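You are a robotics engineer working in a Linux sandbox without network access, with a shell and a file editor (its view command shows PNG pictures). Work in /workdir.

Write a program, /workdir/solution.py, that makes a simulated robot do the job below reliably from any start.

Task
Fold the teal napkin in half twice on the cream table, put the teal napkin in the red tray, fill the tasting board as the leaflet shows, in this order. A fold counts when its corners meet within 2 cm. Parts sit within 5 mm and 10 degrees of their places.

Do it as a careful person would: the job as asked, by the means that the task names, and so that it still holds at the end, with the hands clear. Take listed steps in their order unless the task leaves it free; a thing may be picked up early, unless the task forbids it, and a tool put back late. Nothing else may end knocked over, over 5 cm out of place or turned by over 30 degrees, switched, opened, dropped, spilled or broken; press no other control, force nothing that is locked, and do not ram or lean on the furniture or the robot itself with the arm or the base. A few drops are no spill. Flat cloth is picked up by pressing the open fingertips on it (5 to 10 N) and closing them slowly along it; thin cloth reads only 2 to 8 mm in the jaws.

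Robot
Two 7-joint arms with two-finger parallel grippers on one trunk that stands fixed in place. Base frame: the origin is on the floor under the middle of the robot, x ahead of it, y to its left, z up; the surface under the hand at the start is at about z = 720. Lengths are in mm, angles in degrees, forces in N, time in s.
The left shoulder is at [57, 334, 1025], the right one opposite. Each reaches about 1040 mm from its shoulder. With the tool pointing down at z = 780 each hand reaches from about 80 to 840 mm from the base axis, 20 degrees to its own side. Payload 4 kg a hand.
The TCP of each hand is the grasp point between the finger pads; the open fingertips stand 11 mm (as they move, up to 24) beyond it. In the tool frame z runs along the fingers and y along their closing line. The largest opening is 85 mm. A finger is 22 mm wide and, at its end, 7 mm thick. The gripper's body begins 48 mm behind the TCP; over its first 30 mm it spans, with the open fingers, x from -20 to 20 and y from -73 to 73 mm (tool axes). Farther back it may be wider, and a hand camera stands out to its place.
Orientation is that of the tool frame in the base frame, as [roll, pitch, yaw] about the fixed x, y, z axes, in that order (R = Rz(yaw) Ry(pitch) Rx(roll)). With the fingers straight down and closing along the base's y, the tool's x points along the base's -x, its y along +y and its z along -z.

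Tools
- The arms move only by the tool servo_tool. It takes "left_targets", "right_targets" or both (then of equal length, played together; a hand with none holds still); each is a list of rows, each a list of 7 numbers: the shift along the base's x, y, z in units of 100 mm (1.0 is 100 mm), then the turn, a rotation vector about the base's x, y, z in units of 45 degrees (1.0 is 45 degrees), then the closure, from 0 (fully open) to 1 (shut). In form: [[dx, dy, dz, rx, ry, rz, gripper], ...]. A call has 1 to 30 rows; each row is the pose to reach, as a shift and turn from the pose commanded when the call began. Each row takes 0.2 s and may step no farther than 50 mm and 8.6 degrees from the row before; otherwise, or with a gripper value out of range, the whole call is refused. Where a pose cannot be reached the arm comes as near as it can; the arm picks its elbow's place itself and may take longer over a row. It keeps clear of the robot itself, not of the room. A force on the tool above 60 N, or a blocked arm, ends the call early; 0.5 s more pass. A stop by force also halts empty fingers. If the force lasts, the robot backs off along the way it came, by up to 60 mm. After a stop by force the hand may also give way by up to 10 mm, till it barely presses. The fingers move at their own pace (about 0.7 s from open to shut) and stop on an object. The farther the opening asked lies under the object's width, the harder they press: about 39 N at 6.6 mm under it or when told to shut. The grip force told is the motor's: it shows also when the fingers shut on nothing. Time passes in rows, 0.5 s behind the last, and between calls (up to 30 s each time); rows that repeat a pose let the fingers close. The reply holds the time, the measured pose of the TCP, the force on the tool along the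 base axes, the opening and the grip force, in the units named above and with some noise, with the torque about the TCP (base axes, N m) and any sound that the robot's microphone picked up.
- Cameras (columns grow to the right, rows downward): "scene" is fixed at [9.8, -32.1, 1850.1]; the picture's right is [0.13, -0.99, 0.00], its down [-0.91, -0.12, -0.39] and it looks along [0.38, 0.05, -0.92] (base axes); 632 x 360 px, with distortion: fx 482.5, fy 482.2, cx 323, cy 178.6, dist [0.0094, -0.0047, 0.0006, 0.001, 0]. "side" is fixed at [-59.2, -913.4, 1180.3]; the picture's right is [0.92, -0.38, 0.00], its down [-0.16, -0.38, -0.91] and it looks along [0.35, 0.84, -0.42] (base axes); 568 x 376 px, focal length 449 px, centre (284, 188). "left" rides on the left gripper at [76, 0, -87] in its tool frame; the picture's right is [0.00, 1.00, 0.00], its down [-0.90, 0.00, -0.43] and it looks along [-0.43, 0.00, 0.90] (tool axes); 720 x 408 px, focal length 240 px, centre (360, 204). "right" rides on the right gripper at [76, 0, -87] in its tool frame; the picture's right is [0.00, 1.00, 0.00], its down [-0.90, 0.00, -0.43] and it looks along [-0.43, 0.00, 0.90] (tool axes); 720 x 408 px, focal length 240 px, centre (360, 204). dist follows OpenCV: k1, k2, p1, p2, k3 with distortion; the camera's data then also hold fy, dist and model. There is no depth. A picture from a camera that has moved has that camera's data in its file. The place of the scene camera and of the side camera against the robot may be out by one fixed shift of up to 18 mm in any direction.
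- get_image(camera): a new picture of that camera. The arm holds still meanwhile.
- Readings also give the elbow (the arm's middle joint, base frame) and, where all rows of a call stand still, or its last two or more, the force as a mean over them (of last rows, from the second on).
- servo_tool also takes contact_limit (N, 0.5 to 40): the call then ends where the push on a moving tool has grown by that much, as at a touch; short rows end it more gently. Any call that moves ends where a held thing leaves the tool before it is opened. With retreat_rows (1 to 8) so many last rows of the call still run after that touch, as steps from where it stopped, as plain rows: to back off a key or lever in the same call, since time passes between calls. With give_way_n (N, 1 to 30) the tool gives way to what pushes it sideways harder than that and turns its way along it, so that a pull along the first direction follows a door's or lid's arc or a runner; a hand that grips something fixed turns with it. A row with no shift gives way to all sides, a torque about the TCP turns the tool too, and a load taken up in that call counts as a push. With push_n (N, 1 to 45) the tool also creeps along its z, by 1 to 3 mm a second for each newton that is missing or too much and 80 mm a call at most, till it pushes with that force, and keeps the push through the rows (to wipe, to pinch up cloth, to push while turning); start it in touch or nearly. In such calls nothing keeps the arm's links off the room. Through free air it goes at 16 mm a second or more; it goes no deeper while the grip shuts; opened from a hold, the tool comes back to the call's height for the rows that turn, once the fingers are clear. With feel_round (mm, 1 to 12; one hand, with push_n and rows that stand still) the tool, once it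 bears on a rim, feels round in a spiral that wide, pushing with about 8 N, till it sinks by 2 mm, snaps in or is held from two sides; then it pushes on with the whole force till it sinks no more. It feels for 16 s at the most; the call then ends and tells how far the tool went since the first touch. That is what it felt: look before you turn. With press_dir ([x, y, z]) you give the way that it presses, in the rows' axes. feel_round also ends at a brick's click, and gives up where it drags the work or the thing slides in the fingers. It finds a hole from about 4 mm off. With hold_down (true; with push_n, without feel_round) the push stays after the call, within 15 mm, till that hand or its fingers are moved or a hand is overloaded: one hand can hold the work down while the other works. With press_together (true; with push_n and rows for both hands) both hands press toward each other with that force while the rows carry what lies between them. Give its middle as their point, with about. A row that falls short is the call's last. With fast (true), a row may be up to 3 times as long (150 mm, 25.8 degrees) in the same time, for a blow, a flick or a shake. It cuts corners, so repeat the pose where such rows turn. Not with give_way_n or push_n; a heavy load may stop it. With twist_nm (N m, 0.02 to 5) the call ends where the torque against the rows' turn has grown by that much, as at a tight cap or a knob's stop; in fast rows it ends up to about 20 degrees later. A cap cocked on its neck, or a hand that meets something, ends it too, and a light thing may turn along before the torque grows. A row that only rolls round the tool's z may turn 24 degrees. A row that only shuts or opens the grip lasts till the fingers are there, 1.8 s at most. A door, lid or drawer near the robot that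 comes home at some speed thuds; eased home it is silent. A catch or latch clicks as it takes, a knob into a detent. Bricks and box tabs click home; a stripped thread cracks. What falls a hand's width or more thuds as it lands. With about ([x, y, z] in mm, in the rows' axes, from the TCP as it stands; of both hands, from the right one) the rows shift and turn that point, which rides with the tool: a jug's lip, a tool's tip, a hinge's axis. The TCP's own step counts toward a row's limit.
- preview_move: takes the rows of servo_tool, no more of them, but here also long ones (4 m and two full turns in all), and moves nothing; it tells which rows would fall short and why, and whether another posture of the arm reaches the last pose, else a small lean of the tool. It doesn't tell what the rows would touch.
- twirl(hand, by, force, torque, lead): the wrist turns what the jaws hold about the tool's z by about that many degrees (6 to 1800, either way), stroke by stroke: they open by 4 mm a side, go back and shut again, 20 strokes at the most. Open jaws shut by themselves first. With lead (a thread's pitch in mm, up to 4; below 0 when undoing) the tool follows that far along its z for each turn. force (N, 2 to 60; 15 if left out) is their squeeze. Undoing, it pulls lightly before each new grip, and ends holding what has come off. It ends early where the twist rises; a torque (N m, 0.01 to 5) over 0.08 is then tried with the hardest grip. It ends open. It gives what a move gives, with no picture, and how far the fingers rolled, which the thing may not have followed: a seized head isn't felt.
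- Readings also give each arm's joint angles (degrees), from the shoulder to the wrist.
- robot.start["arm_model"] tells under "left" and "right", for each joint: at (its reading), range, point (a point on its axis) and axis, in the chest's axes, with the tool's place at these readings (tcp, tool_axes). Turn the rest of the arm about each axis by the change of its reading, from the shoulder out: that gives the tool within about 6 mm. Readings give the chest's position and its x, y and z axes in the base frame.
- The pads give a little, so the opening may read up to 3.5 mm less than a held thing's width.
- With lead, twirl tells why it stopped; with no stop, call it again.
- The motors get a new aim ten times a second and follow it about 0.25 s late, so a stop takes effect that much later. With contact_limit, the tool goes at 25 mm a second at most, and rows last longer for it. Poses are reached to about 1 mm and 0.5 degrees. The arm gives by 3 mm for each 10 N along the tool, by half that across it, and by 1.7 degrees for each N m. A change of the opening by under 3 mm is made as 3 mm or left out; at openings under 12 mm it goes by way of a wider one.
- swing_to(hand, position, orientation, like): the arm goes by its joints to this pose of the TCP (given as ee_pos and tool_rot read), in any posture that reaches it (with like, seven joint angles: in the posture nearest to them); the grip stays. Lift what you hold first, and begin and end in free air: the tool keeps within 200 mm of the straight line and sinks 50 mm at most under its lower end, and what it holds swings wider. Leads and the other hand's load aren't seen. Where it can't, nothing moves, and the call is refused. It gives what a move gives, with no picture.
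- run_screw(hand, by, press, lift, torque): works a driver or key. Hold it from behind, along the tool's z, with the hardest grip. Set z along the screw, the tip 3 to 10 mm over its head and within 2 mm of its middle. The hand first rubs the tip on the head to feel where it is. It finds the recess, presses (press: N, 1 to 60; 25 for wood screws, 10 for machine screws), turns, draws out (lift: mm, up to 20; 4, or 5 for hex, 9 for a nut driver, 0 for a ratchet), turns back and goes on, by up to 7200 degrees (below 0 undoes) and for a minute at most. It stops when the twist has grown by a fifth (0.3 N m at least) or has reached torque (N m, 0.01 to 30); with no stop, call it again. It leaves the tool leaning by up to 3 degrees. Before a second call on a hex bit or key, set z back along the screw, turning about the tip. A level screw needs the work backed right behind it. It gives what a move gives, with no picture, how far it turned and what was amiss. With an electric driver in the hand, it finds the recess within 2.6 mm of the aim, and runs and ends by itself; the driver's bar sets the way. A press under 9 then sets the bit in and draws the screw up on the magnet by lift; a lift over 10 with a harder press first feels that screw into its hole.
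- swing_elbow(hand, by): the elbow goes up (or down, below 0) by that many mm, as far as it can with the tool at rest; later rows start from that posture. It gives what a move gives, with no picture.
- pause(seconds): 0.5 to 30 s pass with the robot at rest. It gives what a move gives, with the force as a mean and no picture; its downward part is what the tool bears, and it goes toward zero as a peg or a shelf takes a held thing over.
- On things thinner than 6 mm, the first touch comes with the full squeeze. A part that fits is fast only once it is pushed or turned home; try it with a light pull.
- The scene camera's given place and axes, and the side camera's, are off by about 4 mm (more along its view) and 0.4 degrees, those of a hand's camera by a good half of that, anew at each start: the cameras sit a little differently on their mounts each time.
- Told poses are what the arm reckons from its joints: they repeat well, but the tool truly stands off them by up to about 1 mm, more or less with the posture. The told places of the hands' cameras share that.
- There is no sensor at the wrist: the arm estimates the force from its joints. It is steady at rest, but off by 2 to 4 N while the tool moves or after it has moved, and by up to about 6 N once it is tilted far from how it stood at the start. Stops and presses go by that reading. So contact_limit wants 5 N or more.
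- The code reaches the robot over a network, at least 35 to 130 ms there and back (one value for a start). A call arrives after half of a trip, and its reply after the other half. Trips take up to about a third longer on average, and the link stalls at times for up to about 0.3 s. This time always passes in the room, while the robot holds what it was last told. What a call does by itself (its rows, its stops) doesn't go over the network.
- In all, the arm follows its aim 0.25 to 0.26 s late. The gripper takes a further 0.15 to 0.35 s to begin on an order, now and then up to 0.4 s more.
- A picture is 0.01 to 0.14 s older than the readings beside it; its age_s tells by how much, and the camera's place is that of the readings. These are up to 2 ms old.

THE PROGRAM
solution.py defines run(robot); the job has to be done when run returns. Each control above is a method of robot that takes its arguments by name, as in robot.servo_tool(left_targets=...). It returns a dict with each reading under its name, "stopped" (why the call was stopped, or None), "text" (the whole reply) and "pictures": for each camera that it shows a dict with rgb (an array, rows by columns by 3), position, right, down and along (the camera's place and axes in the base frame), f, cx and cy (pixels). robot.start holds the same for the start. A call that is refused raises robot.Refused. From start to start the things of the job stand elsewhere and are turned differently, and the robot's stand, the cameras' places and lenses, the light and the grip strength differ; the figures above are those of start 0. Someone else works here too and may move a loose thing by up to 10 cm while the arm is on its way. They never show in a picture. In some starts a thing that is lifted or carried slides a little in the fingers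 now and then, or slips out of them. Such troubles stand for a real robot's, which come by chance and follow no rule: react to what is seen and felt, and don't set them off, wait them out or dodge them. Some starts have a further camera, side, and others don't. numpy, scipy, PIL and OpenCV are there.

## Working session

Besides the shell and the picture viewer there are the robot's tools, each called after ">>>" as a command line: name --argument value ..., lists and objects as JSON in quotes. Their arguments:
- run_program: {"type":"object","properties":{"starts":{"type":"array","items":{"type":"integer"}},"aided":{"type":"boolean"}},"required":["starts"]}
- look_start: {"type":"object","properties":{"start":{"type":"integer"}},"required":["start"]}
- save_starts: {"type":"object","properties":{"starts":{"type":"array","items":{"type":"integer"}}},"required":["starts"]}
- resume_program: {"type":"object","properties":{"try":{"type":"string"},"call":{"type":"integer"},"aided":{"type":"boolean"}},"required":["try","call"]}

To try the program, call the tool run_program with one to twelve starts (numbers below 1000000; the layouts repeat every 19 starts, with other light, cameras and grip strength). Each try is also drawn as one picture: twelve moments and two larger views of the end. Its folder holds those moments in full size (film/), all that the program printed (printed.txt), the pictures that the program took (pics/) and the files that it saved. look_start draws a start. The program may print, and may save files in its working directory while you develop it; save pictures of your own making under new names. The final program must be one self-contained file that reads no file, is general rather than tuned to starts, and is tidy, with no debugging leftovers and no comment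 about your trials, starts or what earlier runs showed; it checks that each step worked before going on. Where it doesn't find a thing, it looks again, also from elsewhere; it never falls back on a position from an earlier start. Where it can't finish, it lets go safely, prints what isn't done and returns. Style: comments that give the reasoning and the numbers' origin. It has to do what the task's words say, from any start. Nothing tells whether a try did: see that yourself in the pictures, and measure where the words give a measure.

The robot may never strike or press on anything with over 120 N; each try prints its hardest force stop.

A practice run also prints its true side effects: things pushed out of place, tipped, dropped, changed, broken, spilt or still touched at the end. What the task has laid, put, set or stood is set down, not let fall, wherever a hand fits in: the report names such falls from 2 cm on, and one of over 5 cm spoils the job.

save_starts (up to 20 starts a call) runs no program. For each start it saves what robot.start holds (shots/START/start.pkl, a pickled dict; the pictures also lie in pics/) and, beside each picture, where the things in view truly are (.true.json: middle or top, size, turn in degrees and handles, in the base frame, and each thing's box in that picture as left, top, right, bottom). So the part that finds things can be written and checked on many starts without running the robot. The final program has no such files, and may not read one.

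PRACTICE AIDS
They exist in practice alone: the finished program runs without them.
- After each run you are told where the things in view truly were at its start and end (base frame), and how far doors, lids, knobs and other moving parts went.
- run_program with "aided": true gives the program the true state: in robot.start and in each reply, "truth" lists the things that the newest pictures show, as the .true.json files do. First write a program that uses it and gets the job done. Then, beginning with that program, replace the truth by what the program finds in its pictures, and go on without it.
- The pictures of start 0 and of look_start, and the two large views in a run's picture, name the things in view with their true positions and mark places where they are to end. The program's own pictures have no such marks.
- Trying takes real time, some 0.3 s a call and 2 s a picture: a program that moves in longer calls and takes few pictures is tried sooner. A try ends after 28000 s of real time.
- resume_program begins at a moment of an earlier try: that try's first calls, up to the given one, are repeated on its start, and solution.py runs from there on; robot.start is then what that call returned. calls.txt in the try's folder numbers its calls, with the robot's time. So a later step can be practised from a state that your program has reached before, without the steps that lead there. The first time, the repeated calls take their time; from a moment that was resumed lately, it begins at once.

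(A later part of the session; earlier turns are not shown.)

```bash
cd /workdir && cat src/e_cloth.py && cat exp/x2.py exp/e12.py exp/common.py
```

```text
class Cloth:
    """Looks at the napkin, pinches it, and trails it over the table."""

    def __init__(self, job, centre):
        self.job, self.arms, self.room = job, job.arms, job.room
        self.centre = centre   # where the napkin was last seen or laid
        self.body = {}         # for each grip: the bearing in which the cloth leaves it, less the hand's yaw
        self.grip = {}         # for each grip on a corner: its depth and opening

    def outline(self, hand, z=TABLE + 1):
        return Outline(self.arms.picture(hand), self.room, z)

    def look(self, height=480.0, yaw=-90.0, z=TABLE + 1):
        """The whole outline, from the right hand's camera."""
        self.job.park("left")
        for attempt in range(4):
            outline = Outline(self.job.view("right", self.centre, height + 50 * attempt, yaw), self.room, z)
            if outline.area:
                moved, self.centre = norm(outline.centre - self.centre), outline.centre
                if outline.whole and (moved < 60 or attempt):
                    break
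        if not outline.area:
            raise GiveUp("the napkin is not to be seen")
        dbg.cloth('look', outline)  #D
        return outline

    def pinch_pose(self, hand, xy, ridge, opening=PINCH_OPENING, turn=0.0):
        """The hand's pose for a ridge at xy along the bearing `ridge`, with room to turn by `turn` afterwards.

        It leans, about the closing line, only where it could not reach or would come too near to something.
        """
        options = []
        for half in (0, 180):
            yaw = self.arms.allowed_yaw(hand, xy, ridge + half)
            strain = max(abs(yaw + t - self.arms.middle_yaw(hand, xy)) for t in (0, turn))
            for lean in range(-36, 37, 3):
                pose = Pose(at(xy, TABLE + 11 * np.sin(np.radians(abs(lean)))), yaw, lean * heading(yaw), opening)
                pose.p -= tip_reach(opening) * pose.axes[:, 2]
                if self.arms.reaches(hand, pose) and self.job.gap(hand, pose) > 2:
                    cost = max(strain - 120, 0) + 3 * max(12 - self.job.gap(hand, pose), 0) + abs(lean)
                    options.append((cost + 0.03 * abs(yaw - self.arms.yaw[hand]), pose))
        if not options:
            raise Setback("no hand can get at the napkin there")
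        return min(options, key=lambda option: option[0])[1]

    def touch(self, hand, pose):
        """Sets the fingertips down on the cloth; gives the pose in which they bear on it."""
        self.job.go({hand: pose.shifted(9 * UP)}, step=30)
        self.arms.move({hand: pose.shifted(-8 * UP)}, step=4, contact_limit=5)
        return self.arms.pose(hand)

    def press(self, rows, force=PINCH_FORCE):
        self.arms.play(rows, push_n=force, press_dir=[0, 0, -1])

    def tighten(self, hands, layers, force=PINCH_FORCE):
        """Jaws that have stopped on a wad stay weak; it unrolls when they ease off and shut again."""
        arms = self.arms
        for ease in (6, 10, 14):
            loose = [hand for hand in hands if arms.width(hand) > 2 * LAYER * layers + 1.2 or arms.squeeze(hand) < 12]
            if loose:
                dbg.log('    wad', dbg.ws())  #D
                self.press({hand: [arms.pose(hand).but(opening=o) for o in (arms.width(hand) + ease, 0)] for hand in loose}, force)
                dbg.log('    again', dbg.ws())  #D

    def pinch(self, hand, pose, body, layers=2, force=PINCH_FORCE):
        """Presses the open fingertips on the cloth and shuts them slowly along it; tells whether they hold a ridge."""
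        now = self.touch(hand, pose)
        self.press({hand: [now.but(opening=pose.opening * part) for part in (1, 0.85, 0.7, 0.5, 0.3, 0.15, 0, 0)]}, force)
        self.tighten([hand], layers, force)
        self.job.go({hand: self.arms.pose(hand).shifted(6 * UP)}, step=3)
        self.body[hand] = body - pose.yaw
        dbg.log('  pinch', hand, now.p, round(now.yaw), now.lean.round(), 'op', pose.opening, 'w', self.arms.width(hand), self.arms.squeeze(hand))  #D
        if 1.3 < self.arms.width(hand) < 12:   # two layers read 1.5 to 2 mm; less is only a fringe, much more is not cloth
            return True
        self.job.go({hand: [self.arms.pose(hand).but(opening=pose.opening), pose.shifted(40 * UP)]}, step=15)
        return False

    def pinch_at(self, hand, pose, body):
        """Pinches at a place on a hem, a little deeper in and wider each time that it fails."""
        for attempt in range(3):
            if self.pinch(hand, pose.shifted(at(3 * attempt * heading(body), 0)).but(opening=pose.opening + 5 * attempt), body):
                return
        raise Setback("the fingers shut on no cloth")

    def pinch_layers(self, grips, layers):
        """Pinches flat layers with one hand or with both at once, which raises one straight ridge between them."""
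        arms, todo = self.arms, dict(grips)
        for attempt in range(3):
            self.job.go({hand: [pose.shifted(9 * UP), pose.shifted(3 * UP)] for hand, pose in todo.items()}, step=30)
            self.press({hand: [arms.pose(hand).but(opening=pose.opening * min(part, 1)) for part in np.linspace(4 / 3, 0, 13)]
                        for hand, pose in todo.items()})
            dbg.log('  pinched', dbg.ws())  #D
            self.tighten(todo, layers)
            todo = {hand: pose.but(opening=min(pose.opening + 7, FULL_OPEN)) for hand, pose in todo.items()
                    if arms.width(hand) < 2 * LAYER * min(layers, 2) - 0.55}
            if not todo:
                return
            self.press({hand: [arms.pose(hand).but(opening=o) for o in np.linspace(12, pose.opening - 9, 5)] for hand, pose in todo.items()})
            self.job.go({hand: arms.pose(hand).shifted(14 * UP) for hand in todo})
        raise Setback("the fingers do not get all layers of the napkin")

    def take_corner(self, hand, corner, grip=FREE_CORNER, turn=0.0, single=False):
        """Finds a corner again from close by and pinches a ridge along its bisector, which leaves no crease in a hem.

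        With `single` it wants the upper layer alone: the less room between the fingers, the fewer layers rise.
        """
        depth, opening = grip
        for attempt in range(3):
            pose = self.pinch_pose(hand, corner.p + depth * corner.inward, bearing(corner.inward), opening, turn)
            self.job.travel(hand, pose.shifted(100 * UP))
            corner = (self.outline(hand).corner_like(corner, 70)
                      or Outline(self.job.view(hand, corner.p, 270, pose.yaw), self.room).corner_like(corner, 115))
            if corner is None:
                raise Setback("the napkin's corner is no longer where it was")
            body, self.grip[hand] = bearing(corner.inward), (depth, opening)
            pose = self.pinch_pose(hand, corner.p + depth * corner.inward, body, opening, turn)
            if norm((pose.p - self.arms.pose(hand).p)[:2]) > 35 or abs(pose.yaw - self.arms.yaw[hand]) > 40:
                self.job.travel(hand, pose.shifted(70 * UP))
            if not self.pinch(hand, pose, body):
                depth, opening = depth + 12, opening + 10
            elif single and attempt < 2 and self.arms.width(hand) > 2 * LAYER + 0.85:
                self.iron(hand, pose, opening + 4)
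                depth, opening = max(depth - 8, 16), opening - 8
            else:
                return
        raise Setback("the fingers shut on no cloth")

    def iron(self, hand, pose, opening=PINCH_OPENING + 14):
        """A pinch in reverse: opening under pressure, the fingertips draw a ridge or a crease flat."""
        now = self.touch(hand, pose.but(opening=0.0))
        self.press({hand: [now.but(opening=opening * part) for part in (0, 0.2, 0.4, 0.6, 0.8, 1, 1, 1)]})
        now = self.arms.pose(hand)
        self.job.go({hand: [now.shifted(10 * UP), now.shifted(50 * UP)]}, step=14)

    def uncurl(self, hand, corner):
        """Strokes a curled tip outwards and presses it flat; it is met near its end, or the whole cloth would slide."""
        pose = self.pinch_pose(hand, corner.p + 7 * corner.inward, bearing(corner.inward) + 90, 0.0)
        self.job.travel(hand, pose.shifted(at(30 * corner.inward, 40)))
        self.job.go({hand: [pose.shifted(at(30 * corner.inward, 10)), pose.shifted(at(9 * corner.inward, 8))]}, step=12)
        self.arms.move({hand: [pose.shifted(2 * UP), pose.shifted(-8 * UP)]}, step=4, contact_limit=5)
        self.job.go({hand: pose.shifted(40 * UP)}, step=20)

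    def holds(self, hand):
        """Empty jaws shut to nothing."""
        return self.arms.opening[hand] < 1 and self.arms.width(hand) > 0.45

    def tips(self, hand):
        pose = self.arms.pose(hand)
        return pose.p + TIP * pose.axes[:, 2]

    def carry(self, ways, **options):
        stopped = self.arms.move(ways, **options)
        if stopped or not all(self.holds(hand) for hand in ways):
            raise Setback(stopped or "the napkin slipped from the fingers")

    def held_at(self, hand, point, body):
        """The pose with the fingertips at `point` and the cloth leaving them along the bearing `body`."""
        middle = self.arms.middle_yaw(hand, point)
        yaw = np.clip(self.arms.allowed_yaw(hand, point, body - self.body[hand]), middle - 155, middle + 155)
        return self.job.fingertips_at(hand, point, yaw, 0.0)

    def over_table(self, longest, shortest, low):
        """A course for `trail` that lays cloth of a length between the two given down on the table.

        The lower end first brushes the table over a shallow ramp, which turns it backwards; then the hands sink a
        little less than they advance, which keeps the cloth taut.
        """
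        run = 15 + 1.1 * (shortest - 46 - low)
        return [(run + 2 * (longest - shortest + 48), longest + 8), (run, shortest - 40), (15, low + 6), (0, low)]

    def over_edge(self, length, x, low):
        """A course for `trail` that dips the cloth beyond the table's near edge and draws it over that edge up to x.

        The table is too slippery to turn back a tip that touches down pointing forwards, but the edge always does.
        """
        edge = self.room.near_edge
        dip = x - max(edge - 40, (edge + STAND[0]) / 2)
        return [(dip, length + STAND[1] - TABLE + 20), (dip, length - 75), (x - edge - 45, 85), (15, low + 12), (0, low)]

    def trail(self, ends, way, course):
        """Lifts the napkin until it hangs free, then lays it down behind hands that go along `way`.

        `ends` holds each hand's last pose; `course` lists how far back from there, and how high, the fingertips are.
        """
        arms, hands = self.arms, list(ends)
        last = {hand: pose.p + TIP * pose.axes[:, 2] for hand, pose in ends.items()}

        def pose(hand, point, like):
            return self.job.in_reach(hand, like.but(p=point - TIP * like.axes[:, 2]))

        def on_course(hand, back, height):
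            return pose(hand, at(last[hand][:2] - back * way, max(TABLE + height, last[hand][2])), ends[hand].but(lean=upright[hand]))

        # Up over the cloth's own middle, so that it sweeps nothing; then across, two hands swinging round each other.
        upright = {hand: end.lean * (abs(unit(end.lean) @ way) < 0.5) for hand, end in ends.items()}
        now = {hand: self.tips(hand) for hand in hands}
        first = {hand: last[hand][:2] - course[0][0] * way for hand in hands}
        here, there = (np.mean([points[hand][:2] for hand in hands], axis=0) for points in (now, first))
        over, top = (here + self.centre) / 2, TABLE + course[0][1] + 20
        ways = {}
        for hand in hands:
            start, arm, final = arms.pose(hand), now[hand][:2] - here, first[hand] - there
            ways[hand] = [start.shifted(25 * UP), pose(hand, at(over + arm, max(top, now[hand][2] + 25)), start)]
            for t in (1 / 3, 2 / 3, 1):
                side = heading(bearing(arm) + t * wrap(bearing(final) - bearing(arm))) * (norm(arm) + t * (norm(final) - norm(arm)))
                like = start.towards(ends[hand].but(lean=upright[hand]), t)
                ways[hand].append(pose(hand, at(over + t * (there - over) + side, top), like))
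        self.carry({hand: poses[:1] for hand, poses in ways.items()}, step=10)
        self.carry({hand: poses[1:] for hand, poses in ways.items()}, step=30, rest=4)
        dbg.truth('hang', 'scene')  #D
        # Reach may ask for another lean halfway along a leg than at its ends.
        points = [np.array(a) + t * (np.array(b) - a) for a, b in zip(course, course[1:]) for t in (0, 0.5)]
        self.carry({hand: [on_course(hand, *point) for point in points] + [ends[hand]] for hand in hands}, step=22)
        self.centre = np.mean([point[:2] for point in last.values()], axis=0) - way * course[0][1] / 2

    def let_go(self, wipes):
        """Opens the fingers and wipes each pair away by its vector, which lays the ridge over instead of hooking it."""
        now = {hand: self.arms.pose(hand).but(opening=40.0) for hand in wipes}
        self.arms.move(now, rest=2)
        self.arms.move({hand: [pose.shifted(at(wipes[hand], 0)), pose.shifted(at(1.2 * wipes[hand], 70))]
                        for hand, pose in now.items()}, step=14)

    def floor(self, xy):
        """The lowest height at which opening fingertips stay clear of what stands at xy."""
        return max([TABLE + 6] + [TABLE + box.height + 8 for box in self.room.solids() + [self.room.things["tray"]]
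                                  if box.distance(np.array(xy[:2])) < 40])

    def put_down(self, over):
        """Lets go of whatever the hands still hold. If it hangs, they first lay it down by the place `over`.

        So they do if it lies across the tray's rim, on which it would catch and drag the tray along when it is taken up.
        """
        holding = [hand for hand in HANDS if self.holds(hand)]
        for hand in set(HANDS) - set(holding):
            if self.arms.opening[hand] < 30:
                self.let_go({hand: np.zeros(2)})
            self.job.park(hand)
        if holding:
            now = {hand: self.tips(hand) for hand in holding}
            if any(point[2] > TABLE + 50 or self.room.things["tray"].distance(point[:2]) < 15 for point in now.values()):
                shift, ways = over - np.mean(list(now.values()), axis=0)[:2], {}
                for hand, point in now.items():
                    end, top, yaw = point[:2] + shift, max(point[2] + 30, TABLE + 130), self.arms.pose(hand).yaw
                    ways[hand] = [self.job.fingertips_at(hand, p, yaw, 0.0)
                                  for p in (at(point, top), at(end, top), at(end, self.floor(end) + 25))]
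                self.arms.move(ways, step=25)
                self.centre = (self.centre + over) / 2
            self.let_go({hand: np.zeros(2) for hand in holding})

def setup2(n,R=(19,6,66.),L=(21,21,66.)):
    box,outline=n.oblong(); box.yaw=wrap(box.yaw,180)
    near,far=(getattr(outline.corner_near(p,35),"p",p) for p in box.corners()[:2])
    way=unit(far-near); across,middle=perp(way),(near+far)/2+SIDE/4*perp(way)
    def grip(side,depth,lean,opening):
        place=outline.edge_towards(middle,side*across)-side*depth*across
        pose=Pose(at(place,TABLE+11*np.sin(np.radians(lean))),bearing(way)+side*270,-lean*side*across,opening)
        return pose.but(p=pose.p-tip_reach(opening)*pose.axes[:,2])
    left,right=grip(1,*L),grip(-1,*R)
    for hand,pose,side in (("right",right,-1),("left",left,1)):
        n.job.travel(hand,pose.shifted(at(100*side*across,150)))
        n.job.go({hand:pose.shifted(40*UP)})
    return left,right,across
def pin_first(n,lift=20,give=3,force=8,stages=1,full=False,**k):
    a=n.arms; left,right,across=setup2(n,**k)
    now=n.touch('right',right)
    a.play({'right':[now]*3},push_n=force,press_dir=[0,0,-1],hold_down=True); dbg.truth('stage','right')
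    n.pinch_layers({'left':left},2); dbg.truth('stage','right')
    n.carry({'left':a.pose('left').shifted(at(-give*across,lift))},step=8); dbg.truth('stage','right'); log('F',a.force('left'),a.force('right'))
    parts=np.array_split(np.linspace(1,0,12),stages)
    for q in parts:
        n.press({'right':[a.pose('right').but(opening=right.opening*p) for p in q]},force); dbg.truth('stage','right')
    log('  pinched',dbg.ws()); n.tighten(['right'],2)
    finish(n,full,5+give)
def finish(n,full,stretch,opening=66.):
    a=n.arms
    if full: n.fold(opening,stretch,max(n.room.near_edge+191,480)); n.spine=heading(0); n.folded(); return
    t={h:n.tips(h) for h in HANDS}; way=unit((t['left']-t['right'])[:2]); dbg.truth('pinched','right')
    e={h:a.pose(h).shifted(at(s*way*stretch/2,TABLE-t[h][2])) for h,s in zip(HANDS,(1,-1))}
    a.move({h:[p.shifted(35*UP),p.shifted(70*UP)] for h,p in e.items()},step=20,rest=1); dbg.truth('stage','right')
    a.move({h:p.shifted(175*UP) for h,p in e.items()},step=20,rest=3); dbg.truth('hang','right'); log('  ',dbg.ws())
run0=run; Arms=X
Dbg.now=lambda s:time.strftime('%M:%S')
def run(robot):
    k=start_no(); dbg.cap=430; dbg.cap2=640; dbg.V=dict(napkin=not 1900<=k<3800,board=k>=1900)
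    dbg.V.update([dict(lift=25,bites=[(60,16,0,66.),(19,2,12,46.)]),dict(lift=25,bites=[(60,15,4,66.),(19,2,10,46.)]),dict(lift=30,bites=[(85,27,10,54.),(52,14,10,46.),(19,2,10,46.)])][k%3]); log('V',dbg.V)
    try: run0(robot)
    except Limit: log('LIMIT')

import time,os,glob
class Limit(Exception): pass
class Dbg:
    a=None; cap=1e9
    def log(s,*a):
        with open('log.txt','a') as f: print(*a,file=f)
    V={}
    def var(s,k,d): return s.V.get(k,d)
    cap2=1e9
    def limit(s,cap=None):
        if s.a.reply['clock']>(cap or s.cap): raise Limit()
    def ws(s): return ' '.join(f"{h[0]} {s.a.width(h)}/{s.a.squeeze(h):.0f}" for h in HANDS)
    def own(s):
        n=s.a.truth.get('teal napkin'); return n and np.array(n['own_corners'])
    def truth(s,tag,cam=None):
        if not s.a.aided: 
            s.log(s.a.reply['clock'],tag); return
        if cam: s.a.picture(cam)
        o=s.own(); d=lambda i,j:round(norm(o[i]-o[j])); n=s.a.truth['teal napkin']
        s.log(s.a.reply['clock'],'#%d'%s.a.n,tag,o.astype(int).tolist(),'d',d(0,1),d(1,2),d(2,3),d(3,0),'x',d(0,2),d(1,3),'top',n['top_z'],'open',n['lies_open'])
    def cloth(s,tag,o,held=None):
        s.truth(tag)
        if o.area: s.log('    area %.2f'%(o.area/SIDE**2),o.whole,o.rectangle().size.round(1),[(c.p.round().tolist(),round(c.angle),np.round(c.lengths).tolist(),round(c.blunt))+(() if held is None else (round(norm(at(c.p,TABLE)-held)),)) for c in o.corners if c.angle<125])
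    NAMES={'table':'cream table','board':'tasting board','rack':'garnish rack','leaflet':'tasting leaflet','tray':'red tray','number':'table number','spoon':'gelato spoon','wafer':'wafer roll'}
    def near(s,name,xy):
        name=s.NAMES.get(name,name if 'taster' in name else name+' taster')
        c=[t for t in getattr(s.a,'all',[]) if t['name']==name]
        return min(c,key=lambda t:norm(np.array(t.get('centre',t.get('top'))[:2])-xy[:2]),default=None)
    def found(s,name,box,rating):
        t=s.near(name,box.centre)
        s.log('  found',name,'%.2f'%rating,box.centre.round(),*(('err',(box.centre-t.get('centre',t.get('top'))[:2]).round(1),'' if name in FLAVOURS else round(wrap(box.yaw-t['yaw'],90),1)) if t else ()))
    def aim(s,name,xy):
        s.cur=name; t=s.near(name,xy); s.log(s.a.reply['clock'],'#%d'%s.a.n,'AIM',name,(xy[:2]-t['centre'][:2]).round(1) if t else '')
    def part(s,tag,parts=None,mouth=None):
        a=s.a; out=[]; r=a.reply; snd=[l for l in r['text'].split('\n') if 'click' in l or 'thud' in l]
        if a.aided and tag in('LOST',): a.picture('scene')
        if parts: s.foot=parts.foot_place(); out=['foot',s.foot.round(1)]+(['to mouth',(s.foot-mouth).round(1)] if mouth is not None else [])
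        t=s.near(s.cur,s.foot) if hasattr(s,'foot') else None
        if t: out+=['true',np.array(t['centre'][:2]+t['foot_top_z'][:1]).astype(int),'tilt',t['tilt'],'yaw',t['yaw']]
        s.log('  ',r['clock'],tag,*out,'w',a.width('left'),a.squeeze('left'),'F',a.force('left').round(),*snd)
dbg=Dbg(); log=dbg.log; np.set_printoptions(suppress=True)
class X(Arms):
    def __init__(s,robot):
        super().__init__(robot); s.truth={}; s.keep(robot.start); s.aided=bool(s.truth); dbg.a=s; s.n=0
    def keep(s,r):
        if r.get('truth'):
            s.all=r['truth']
            for t in r['truth']: s.truth[t['name']]=t
    def call(s,tool,**k):
        r=super().call(tool,**k); s.keep(r); s.n+=1
        if r['stopped'] and 'contact_limit' not in k: log('STOP',tool,r['stopped'])
        odd=[l[:170]+str([np.round(r[h+'_elbow']).tolist() for h in HANDS]) for l in r['text'].split('\n') if 'short' in l or 'sound' in l or 'heard' in l]
        if odd: log('TEXT',r['clock'],odd)
        return r
    def picture(s,c):
        r=s.robot.get_image(camera=c); s.keep(r); s.n+=1
        return View(r['pictures'][c], s.width(c), s.lens[c]) if c in HANDS else None
    def thing(s,name): return s.truth.get(name)
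    def st(s,h,tag=''):
        p=s.pose(h); log(f"{tag} t={s.reply['clock']} {h} p={p.p} yaw={p.yaw:.1f} lean={p.lean.round(1)} F={s.force(h)} w={s.width(h)} q={np.round(s.reply[h+'_joint angles']).tolist()}")
def home(a):
    r=a.call('swing_to',hand='left',position=[340,330,1050],orientation=[180,0,-90],like=[0,20,-10,90,5,70,80]); a.unwrap_yaw('left')
def start_no(): return int(os.getcwd().split('start')[-1])
```

```bash
cd /workdir && cat src/a_motion.py
```

```text
from collections import namedtuple
from functools import cached_property, partial

import cv2
import numpy as np
from scipy import ndimage, optimize
from scipy.spatial.transform import Rotation

HANDS = ("left", "right")
OTHER = {"left": "right", "right": "left"}
UP = np.array([0.0, 0.0, 1.0])
FULL_OPEN = 85.0
HAND_CAMERA = np.array([76.0, 0.0, -87.0])   # in the tool's axes


class GiveUp(Exception):
    """A step that cannot be finished; the message says why."""


class Setback(GiveUp):
    """A step that went wrong, but may work when it is tried afresh."""


# ---------------------------------------------------------------- geometry

def unit(v):
    v = np.asarray(v, float)
    return v / max(np.linalg.norm(v), 1e-9)


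def norm(v):
    return float(np.linalg.norm(v))


def heading(degrees):
    return np.array([np.cos(np.radians(degrees)), np.sin(np.radians(degrees))])


def bearing(v):
    return float(np.degrees(np.arctan2(v[1], v[0])))


def perp(v):
    return np.array([-v[1], v[0]])


def wrap(angle, period=360.0):
    return (angle + period / 2) % period - period / 2


def at(xy, z):
    return np.array([xy[0], xy[1], z], float)


def tip_reach(opening):
    """How far the fingertips stand beyond the TCP: 11 mm open, 24 mm shut, on the arc of a 57 mm link."""
    return np.sqrt(57.15 ** 2 - (opening / 2 - 5.5) ** 2) - 32.55


# ------------------------------------------------------------------ motion

class Pose:
    """A hand's aim: TCP, yaw about the vertical, lean and jaw opening.

    At yaw 0 the fingers point down and close along y, and the hand camera looks along +x. The yaw is not wrapped,
    since the last joint is not endless. `lean` is the level direction in which the fingers point, times the
    degrees by which they do so.
    """

    def __init__(self, p, yaw, lean=(0.0, 0.0), opening=FULL_OPEN):
        self.p, self.yaw, self.opening = np.array(p, float), float(yaw), float(opening)
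        self.lean = np.array(lean, float)

    def but(self, **changes):
        return Pose(**{**vars(self), **changes})

    def shifted(self, by):
        return self.but(p=self.p + by)

    def turned(self, by):
        """Turned about the vertical, so that what the hand holds upright stays so."""
        return self.but(yaw=self.yaw + by, lean=norm(self.lean) * heading(bearing(self.lean) + by))

    def towards(self, other, t):
        return Pose(**{k: v + t * (getattr(other, k) - v) for k, v in vars(self).items()})

    @property
    def axes(self):
        tilt = Rotation.from_rotvec([self.lean[1], -self.lean[0], 0.0], degrees=True)
        return (tilt * Rotation.from_euler("z", self.yaw, degrees=True)).as_matrix() @ np.diag([-1.0, 1.0, -1.0])


class Arms:
    """The robot's tools in terms of absolute poses."""

    SHOULDER = {"left": np.array([57.0, 334.0, 1025.0]), "right": np.array([57.0, -334.0, 1025.0])}
    UPPER_ARM, FOREARM, WRIST_BACK = 421.0, 314.0, 310.0   # from the arm model; the last runs from the wrist joint to the TCP
    WRIST_RANGE = (280.0, 715.0)   # shoulder to wrist joint: 260 mm folded up and 734 mm stretched, less margins

    def __init__(self, robot):
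        self.robot, self.reply = robot, robot.start
        self.yaw, self.opening = {}, {}
        self.lens = {hand: np.zeros(3) for hand in HANDS}   # how far each camera sits off its told place, in its axes
        for hand in HANDS:
            self.unwrap_yaw(hand)
            self.opening[hand] = min(self.width(hand), FULL_OPEN) if self.squeeze(hand) < 10 else 0.0

    def width(self, hand):
        return self.reply[hand + "_grip_width"]

    def squeeze(self, hand):
        return self.reply[hand + "_finger_force"]

    def force(self, hand):
        return np.array(self.reply.get(hand + "_mean force", self.reply[hand + "_wrist_force"]), float)

    def pose(self, hand):
        """The measured pose, with the opening that was last asked for."""
        axes = Rotation.from_euler("xyz", self.reply[hand + "_tool_rot"], degrees=True).as_matrix()
        lean = unit(axes[:2, 2]) * np.degrees(np.arccos(np.clip(-axes[2, 2], -1, 1)))
        turn = Pose(np.zeros(3), 0.0, lean).axes.T @ axes
        yaw = self.yaw[hand] + wrap(-bearing(turn[:2, 0]) - self.yaw[hand])
        return Pose(self.reply[hand + "_ee_pos"], yaw, lean, self.opening[hand])

    def overreach(self, hand, pose):
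        """The vector by which the wrist would have to lie beyond its range."""
        arm = pose.p - self.WRIST_BACK * pose.axes[:, 2] - self.SHOULDER[hand]
        return unit(arm) * (norm(arm) - np.clip(norm(arm), *self.WRIST_RANGE))

    def wrist_bend(self, hand, pose):
        """The angle between the forearm and the tool when the elbow is up."""
        arm = pose.p - self.WRIST_BACK * pose.axes[:, 2] - self.SHOULDER[hand]
        way, length = unit(arm), np.clip(norm(arm), *self.WRIST_RANGE)
        along = (length ** 2 + self.FOREARM ** 2 - self.UPPER_ARM ** 2) / (2 * length * self.FOREARM)
        forearm = along * way + np.sqrt(1 - along ** 2) * unit(way * way[2] - UP)
        return float(np.degrees(np.arccos(forearm @ pose.axes[:, 2])))

    def reaches(self, hand, pose):
        return not self.overreach(hand, pose).any() and self.wrist_bend(hand, pose) < 110   # that joint ends at 117

    def middle_yaw(self, hand, place):
        """The yaw at which the last joint is in the middle of its range: the camera then faces the shoulder."""
        return bearing(place[:2] - self.SHOULDER[hand][:2]) + (180.0 if hand == "left" else -180.0)

    def unwrap_yaw(self, hand):
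        joint = self.reply[hand + "_joint angles"][6]
        middle = self.middle_yaw(hand, np.array(self.reply[hand + "_ee_pos"]))
        self.yaw[hand] = middle - joint if hand == "left" else middle + joint

    def allowed_yaw(self, hand, place, yaw, period=360.0, near=None):
        """Of the yaws that equal `yaw` up to `period`, the one nearest to `near` that the last joint has room for."""
        middle = self.middle_yaw(hand, place)
        near = self.yaw[hand] if near is None else near
        options = middle + wrap(yaw - middle, period) + period * np.arange(-180 // period - 1, 180 // period + 2)
        return float(min(options, key=lambda y: abs(y - near) + 100 * max(abs(y - middle) - 160, 0)))

    def call(self, tool, **arguments):
        try:
            self.reply = getattr(self.robot, tool)(**arguments)
        except self.robot.Refused as why:
            raise Setback(f"the robot refused a move: {why}") from None
        return self.reply

    def picture(self, hand):
        return View(self.robot.get_image(camera=hand)["pictures"][hand], self.width(hand), self.lens[hand])

    def play(self, rows, **options):
        """Plays one pose per row for each hand in `rows`; returns why it was stopped, or None."""
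        base = {hand: self.pose(hand) for hand in rows}
        count = len(next(iter(rows.values())))
        first = 0
        while first < count:
            # A call takes 30 rows, and its turns must stay under half a revolution to be unambiguous.
            last = first + 1
            while last < min(first + 30, count) and all(abs(rows[h][last].yaw - base[h].yaw) < 150 for h in rows):
                last += 1
            targets = {}
            for hand, poses in rows.items():
                targets[hand + "_targets"] = [self._row(base[hand], pose) for pose in poses[first:last]]
                base[hand] = poses[last - 1]
                self.yaw[hand], self.opening[hand] = base[hand].yaw, base[hand].opening
            stopped = self.call("servo_tool", **targets, **options)["stopped"]
            if stopped:
                return stopped
            if not options and any(norm(self.pose(hand).p - base[hand].p) > 12 for hand in rows):
                return "the arm fell short of its aim"
            first = last
        return None

    @staticmethod
    def _row(base, pose):
        turn = Rotation.from_matrix(pose.axes @ base.axes.T).as_rotvec(degrees=True)
        closure = np.clip(1 - pose.opening / FULL_OPEN, 0, 1)
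        return [float(v) for v in (*(pose.p - base.p) / 100, *turn / 45, closure)]

    def move(self, ways, step=40.0, rest=0, again=True, **options):
        """Moves each hand in `ways` through its poses in straight lines, `step` mm a row, then rests some rows."""
        ways = {hand: way if isinstance(way, list) else [way] for hand, way in ways.items()}
        now = {hand: self.pose(hand) for hand in ways}
        rows = {hand: [] for hand in ways}
        for goals in zip(*ways.values()):
            goals = dict(zip(ways, goals))
            count = 1
            for hand, goal in goals.items():
                turn = np.hypot(goal.yaw - now[hand].yaw, norm(goal.lean - now[hand].lean))
                count = max(count, int(np.ceil(norm(goal.p - now[hand].p) / step)), int(np.ceil(turn / 7.5)))
            for hand, goal in goals.items():
                rows[hand] += [now[hand].towards(goal, (i + 1) / count) for i in range(count)]
            now = goals
        stopped = self.play({hand: poses + poses[-1:] * rest for hand, poses in rows.items()}, **options)
        if stopped and again and "would meet" in self.reply["text"]:
            # The elbows drift as the hands turn. At their highest, each is on its own side again.
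            for hand in HANDS:
                self.call("swing_elbow", hand=hand, by=300)
            now = {hand: self.pose(hand) for hand in rows}
            reached = np.argmin(np.sum([[norm(pose.p - now[hand].p) + abs(pose.yaw - now[hand].yaw) for pose in rows[hand]]
                                        for hand in rows], axis=0))
            return self.move({hand: poses[reached:] for hand, poses in rows.items()}, step, rest, False, **options)
        return stopped


# ------------------------------------------------------------------ vision

# Each colour's middle and spread in `tint`, as red less green, blue less green, and green.
COLOURS = {
    "table": ((0.0, -0.02, -0.1), (0.05, 0.07, 0.6)),
    "white": ((-0.04, 0.17, -0.1), (0.06, 0.1, 0.5)),
    "wood": ((0.26, -0.24, -0.6), (0.14, 0.15, 0.9)),
    "red": ((0.9, 0.07, -1.1), (0.42, 0.25, 1.4)),
    "vanilla": ((0.0, -0.06, 0.0), (0.05, 0.09, 0.4)),
    "strawberry": ((0.3, 0.19, -0.25), (0.17, 0.1, 0.5)),
    "chocolate": ((0.24, -0.03, -1.05), (0.15, 0.1, 0.5)),
    "number": ((0.45, -0.65, -0.4), (0.22, 0.35, 0.6)),
    "wafer": ((0.2, -0.4, -0.5), (0.15, 0.22, 1.0)),
    "spoon": ((-0.8, 0.12, -0.3), (0.45, 0.3, 0.9)),
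}


class View:
    """A picture with its camera: goes between pixels and places in the base frame."""

    def __init__(self, picture, opening=None, shift=(0.0, 0.0, 0.0)):
        self.rgb, self.opening, self.shades = np.asarray(picture["rgb"], np.uint8), opening, {}
        self.axes = np.array([picture["right"], picture["down"], picture["along"]], float)
        self.position = np.array(picture["position"], float) + shift @ self.axes
        self.matrix = np.array([[picture["f"], 0, picture["cx"]],
                                [0, picture.get("fy", picture["f"]), picture["cy"]], [0, 0, 1]], float)
        # cx and cy count from the picture's corner, array indices from the middle of the first pixel.
        self.matrix[:2, 2] -= 0.5
        self.dist = np.array(picture.get("dist", np.zeros(5)), float)

    def pixels(self, points):
        local = (np.asarray(points, float) - self.position) @ self.axes.T
        depth = np.maximum(local[..., 2], 1e-3)
        x, y = np.clip(local[..., 0] / depth, -3, 3), np.clip(local[..., 1] / depth, -3, 3)
        k1, k2, p1, p2, k3 = self.dist
        r2 = x * x + y * y
        radial = 1 + r2 * (k1 + r2 * (k2 + r2 * k3))
        x, y = x * radial + 2 * p1 * x * y + p2 * (r2 + 2 * x * x), y * radial + p1 * (r2 + 2 * y * y) + 2 * p2 * x * y
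        return np.stack([self.matrix[0, 2] + self.matrix[0, 0] * x, self.matrix[1, 2] + self.matrix[1, 1] * y], -1)

    def rays(self, pixels):
        pixels = np.asarray(pixels, float)
        flat = cv2.undistortPoints(pixels.reshape(-1, 1, 2), self.matrix, self.dist).reshape(pixels.shape)
        return np.concatenate([flat, np.ones_like(flat[..., :1])], -1) @ self.axes

    def on_plane(self, pixels, z):
        """The x and y at which the pixels' rays meet the level plane at height z."""
        rays = self.rays(pixels)
        return self.position[:2] + rays[..., :2] * ((z - self.position[2]) / np.minimum(rays[..., 2:], -1e-3))

    def sample(self, points, image=None):
        """The picture (or an image of its size) at an array of places; 0 outside it."""
        where = self.pixels(points).astype(np.float32)
        return cv2.remap(self.rgb if image is None else image, where[..., 0], where[..., 1], cv2.INTER_LINEAR)

    @cached_property
    def clear(self):
        """1 where the picture shows the room, 0 where a hand camera sees its own fingers."""
        rows, columns = np.indices(self.rgb.shape[:2])
        if self.opening is None:
            return np.ones(rows.shape, np.float32)
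        # The fingertips are 120 mm from the lens, so 2 px to the mm; their links slope away down the picture.
        aside = np.abs(columns - self.matrix[0, 2]) - self.opening
        tips = 222 + 15 * (self.opening / FULL_OPEN) ** 3
        fingers = (aside > -10) & (rows > tips + 0.5 * np.maximum(aside - 45, 0))
        return (~fingers & (rows < 365)).astype(np.float32)

    @cached_property
    def logs(self):
        """Log of red, green and blue: differences of these do not change with the brightness."""
        return np.log(cv2.GaussianBlur(self.rgb.astype(np.float32), (0, 0), 0.7) + 8)

    @cached_property
    def tint(self):
        """`logs` less those of the table, which takes out the light's and the camera's colour cast."""
        logs = self.logs[::6, ::6]
        places = self.on_plane(6.0 * np.moveaxis(np.indices(logs.shape[:2])[::-1], 0, -1), TABLE)
        red, blue = logs[..., 0] - logs[..., 1], logs[..., 2] - logs[..., 1]
        cream = (self.clear[::6, ::6] > 0) & (logs[..., 1] > np.log(70)) & (np.abs(red - 0.08) < 0.2) & (blue > -0.55)
        cream &= (np.abs(places[..., 0] - 540) < 270) & (np.abs(places[..., 1]) < 550)
        return self.logs - (np.median(logs[cream], axis=0) if cream.sum() > 30 else np.float32([5.25, 5.2, 5.0]))

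    @cached_property
    def teal(self):
        """About 0.85 on teal things and 0.25 in their sheen; 0.1 on grey ones, 0 on the table."""
        return self.tint @ np.array([-1, 0.5, 0.5], np.float32)

    def shade(self, name):
        """How well, from 0 to 1, each pixel fits a colour, an "edge" or a small "dark" spot, or does "not"."""
        if name not in self.shades:
            green = self.tint[..., 1]
            if name.startswith("not "):
                fit = 1 - self.shade(name[4:])
            elif name == "dark":
                disc = cv2.getStructuringElement(cv2.MORPH_ELLIPSE, (25, 25))
                fit = cv2.morphologyEx(green, cv2.MORPH_BLACKHAT, disc) / 0.5 - 0.2
            elif name == "edge":
                smooth = cv2.GaussianBlur(self.tint, (0, 0), 1.0)
                fit = cv2.morphologyEx(smooth, cv2.MORPH_GRADIENT, np.ones((3, 3))).max(-1) / 0.09 - 0.35
            else:
                middle, spread = np.float32(COLOURS[name])
                colour = np.stack([self.tint[..., 0] - green, self.tint[..., 2] - green, green], -1)
                fit = 2 - np.sum(((colour - middle) / spread) ** 2, axis=-1)
            self.shades[name] = np.clip(fit, 0, 1) * self.shows(name)
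        return self.shades[name]

    def shows(self, name):
        """1 where a shade can be judged; the napkin may hide the red of the tray."""
        return self.clear * (self.teal < 0.2) if name.endswith("red") else self.clear

    def hole(self, mouth, radius, within=6.0):
        """Where the dark hole lies that is expected at the place `mouth`; None if there is none."""
        steps = np.arange(-within - radius - 3, within + radius + 3.1, 0.2)
        patch = mouth + np.stack(np.meshgrid(steps, steps, [0.0], indexing="ij"), -1)[:, :, 0]
        light, clear = self.sample(patch, self.logs[..., 0]), self.sample(patch, self.clear)
        reach = round((radius + 2.5) / 0.2)
        distance = 0.2 * np.hypot(*np.mgrid[-reach:reach + 1, -reach:reach + 1])
        inside, around = distance < radius, (distance >= radius) & (distance < radius + 2.5)
        # One side of a hole's wall is lit. Cutting off the deepest black keeps the other side from pulling the fit over.
        light = np.maximum(light, np.percentile(light, 60) - 0.6)
        contrast = cv2.matchTemplate(light, np.float32(around / around.sum() - inside / inside.sum()), cv2.TM_CCORR)
        contrast[cv2.matchTemplate(clear, np.float32(inside / inside.sum()), cv2.TM_CCORR) < 0.99] = 0
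        best = np.unravel_index(np.argmax(contrast), contrast.shape)
        found = patch[best[0] + reach, best[1] + reach]
        dbg.contrast = contrast.max()  #D
        return found if contrast.max() > 0.15 and norm(found - mouth) < within else None

    def peg_end(self, foot, radius):
        """Where a held peg ends that is expected to end at the place `foot`, before bare table; None if nowhere."""
        # Cast on the level of its end, the peg is a band that runs away from the camera.
        towards, steps = unit((self.position - foot)[:2]), np.arange(-18, 18, 0.2)
        patch = foot[:2] + steps[:, None, None] * towards + steps[None, :, None] * perp(towards)
        tint = self.sample(np.dstack([patch, np.full(patch.shape[:2], foot[2])]), self.tint)
        hue = tint[..., ::2] - tint[..., 1:2]
        band = (np.linalg.norm(hue - np.median(hue, axis=(0, 1)), axis=-1) > 0.15) & (np.abs(steps) < 9)
        last = np.argmax(0.2 * band.sum(1) < 2.6)
        if last < 10:
            return None
        end = band[max(last - 35, 0):last].sum(0)
        dbg.band = 0.2 * end.sum() / 35  #D
        return at(foot[:2] + (steps[last] - radius) * towards + (end @ steps) / end.sum() * perp(towards), foot[2])

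    def covered_by(self, box, slanted=False):
        """The pixels that a box takes up; a slanted one is a wedge that rises along its first axis."""
        foot = box.corners()
        points = [at(p, TABLE) for p in foot] + [at(p, TABLE + box.height) for p in (foot[1:3] if slanted else foot)]
        points = np.array([a + t * (b - a) for a in points for b in points for t in np.linspace(0, 0.5, 6)])
        points = points[(points - self.position) @ self.axes[2] > 20]
        mask = np.zeros(self.rgb.shape[:2], np.uint8)
        if len(points) > 2:
            cv2.fillConvexPoly(mask, cv2.convexHull(self.pixels(points).astype(np.int32)), 1)
        return mask > 0
```

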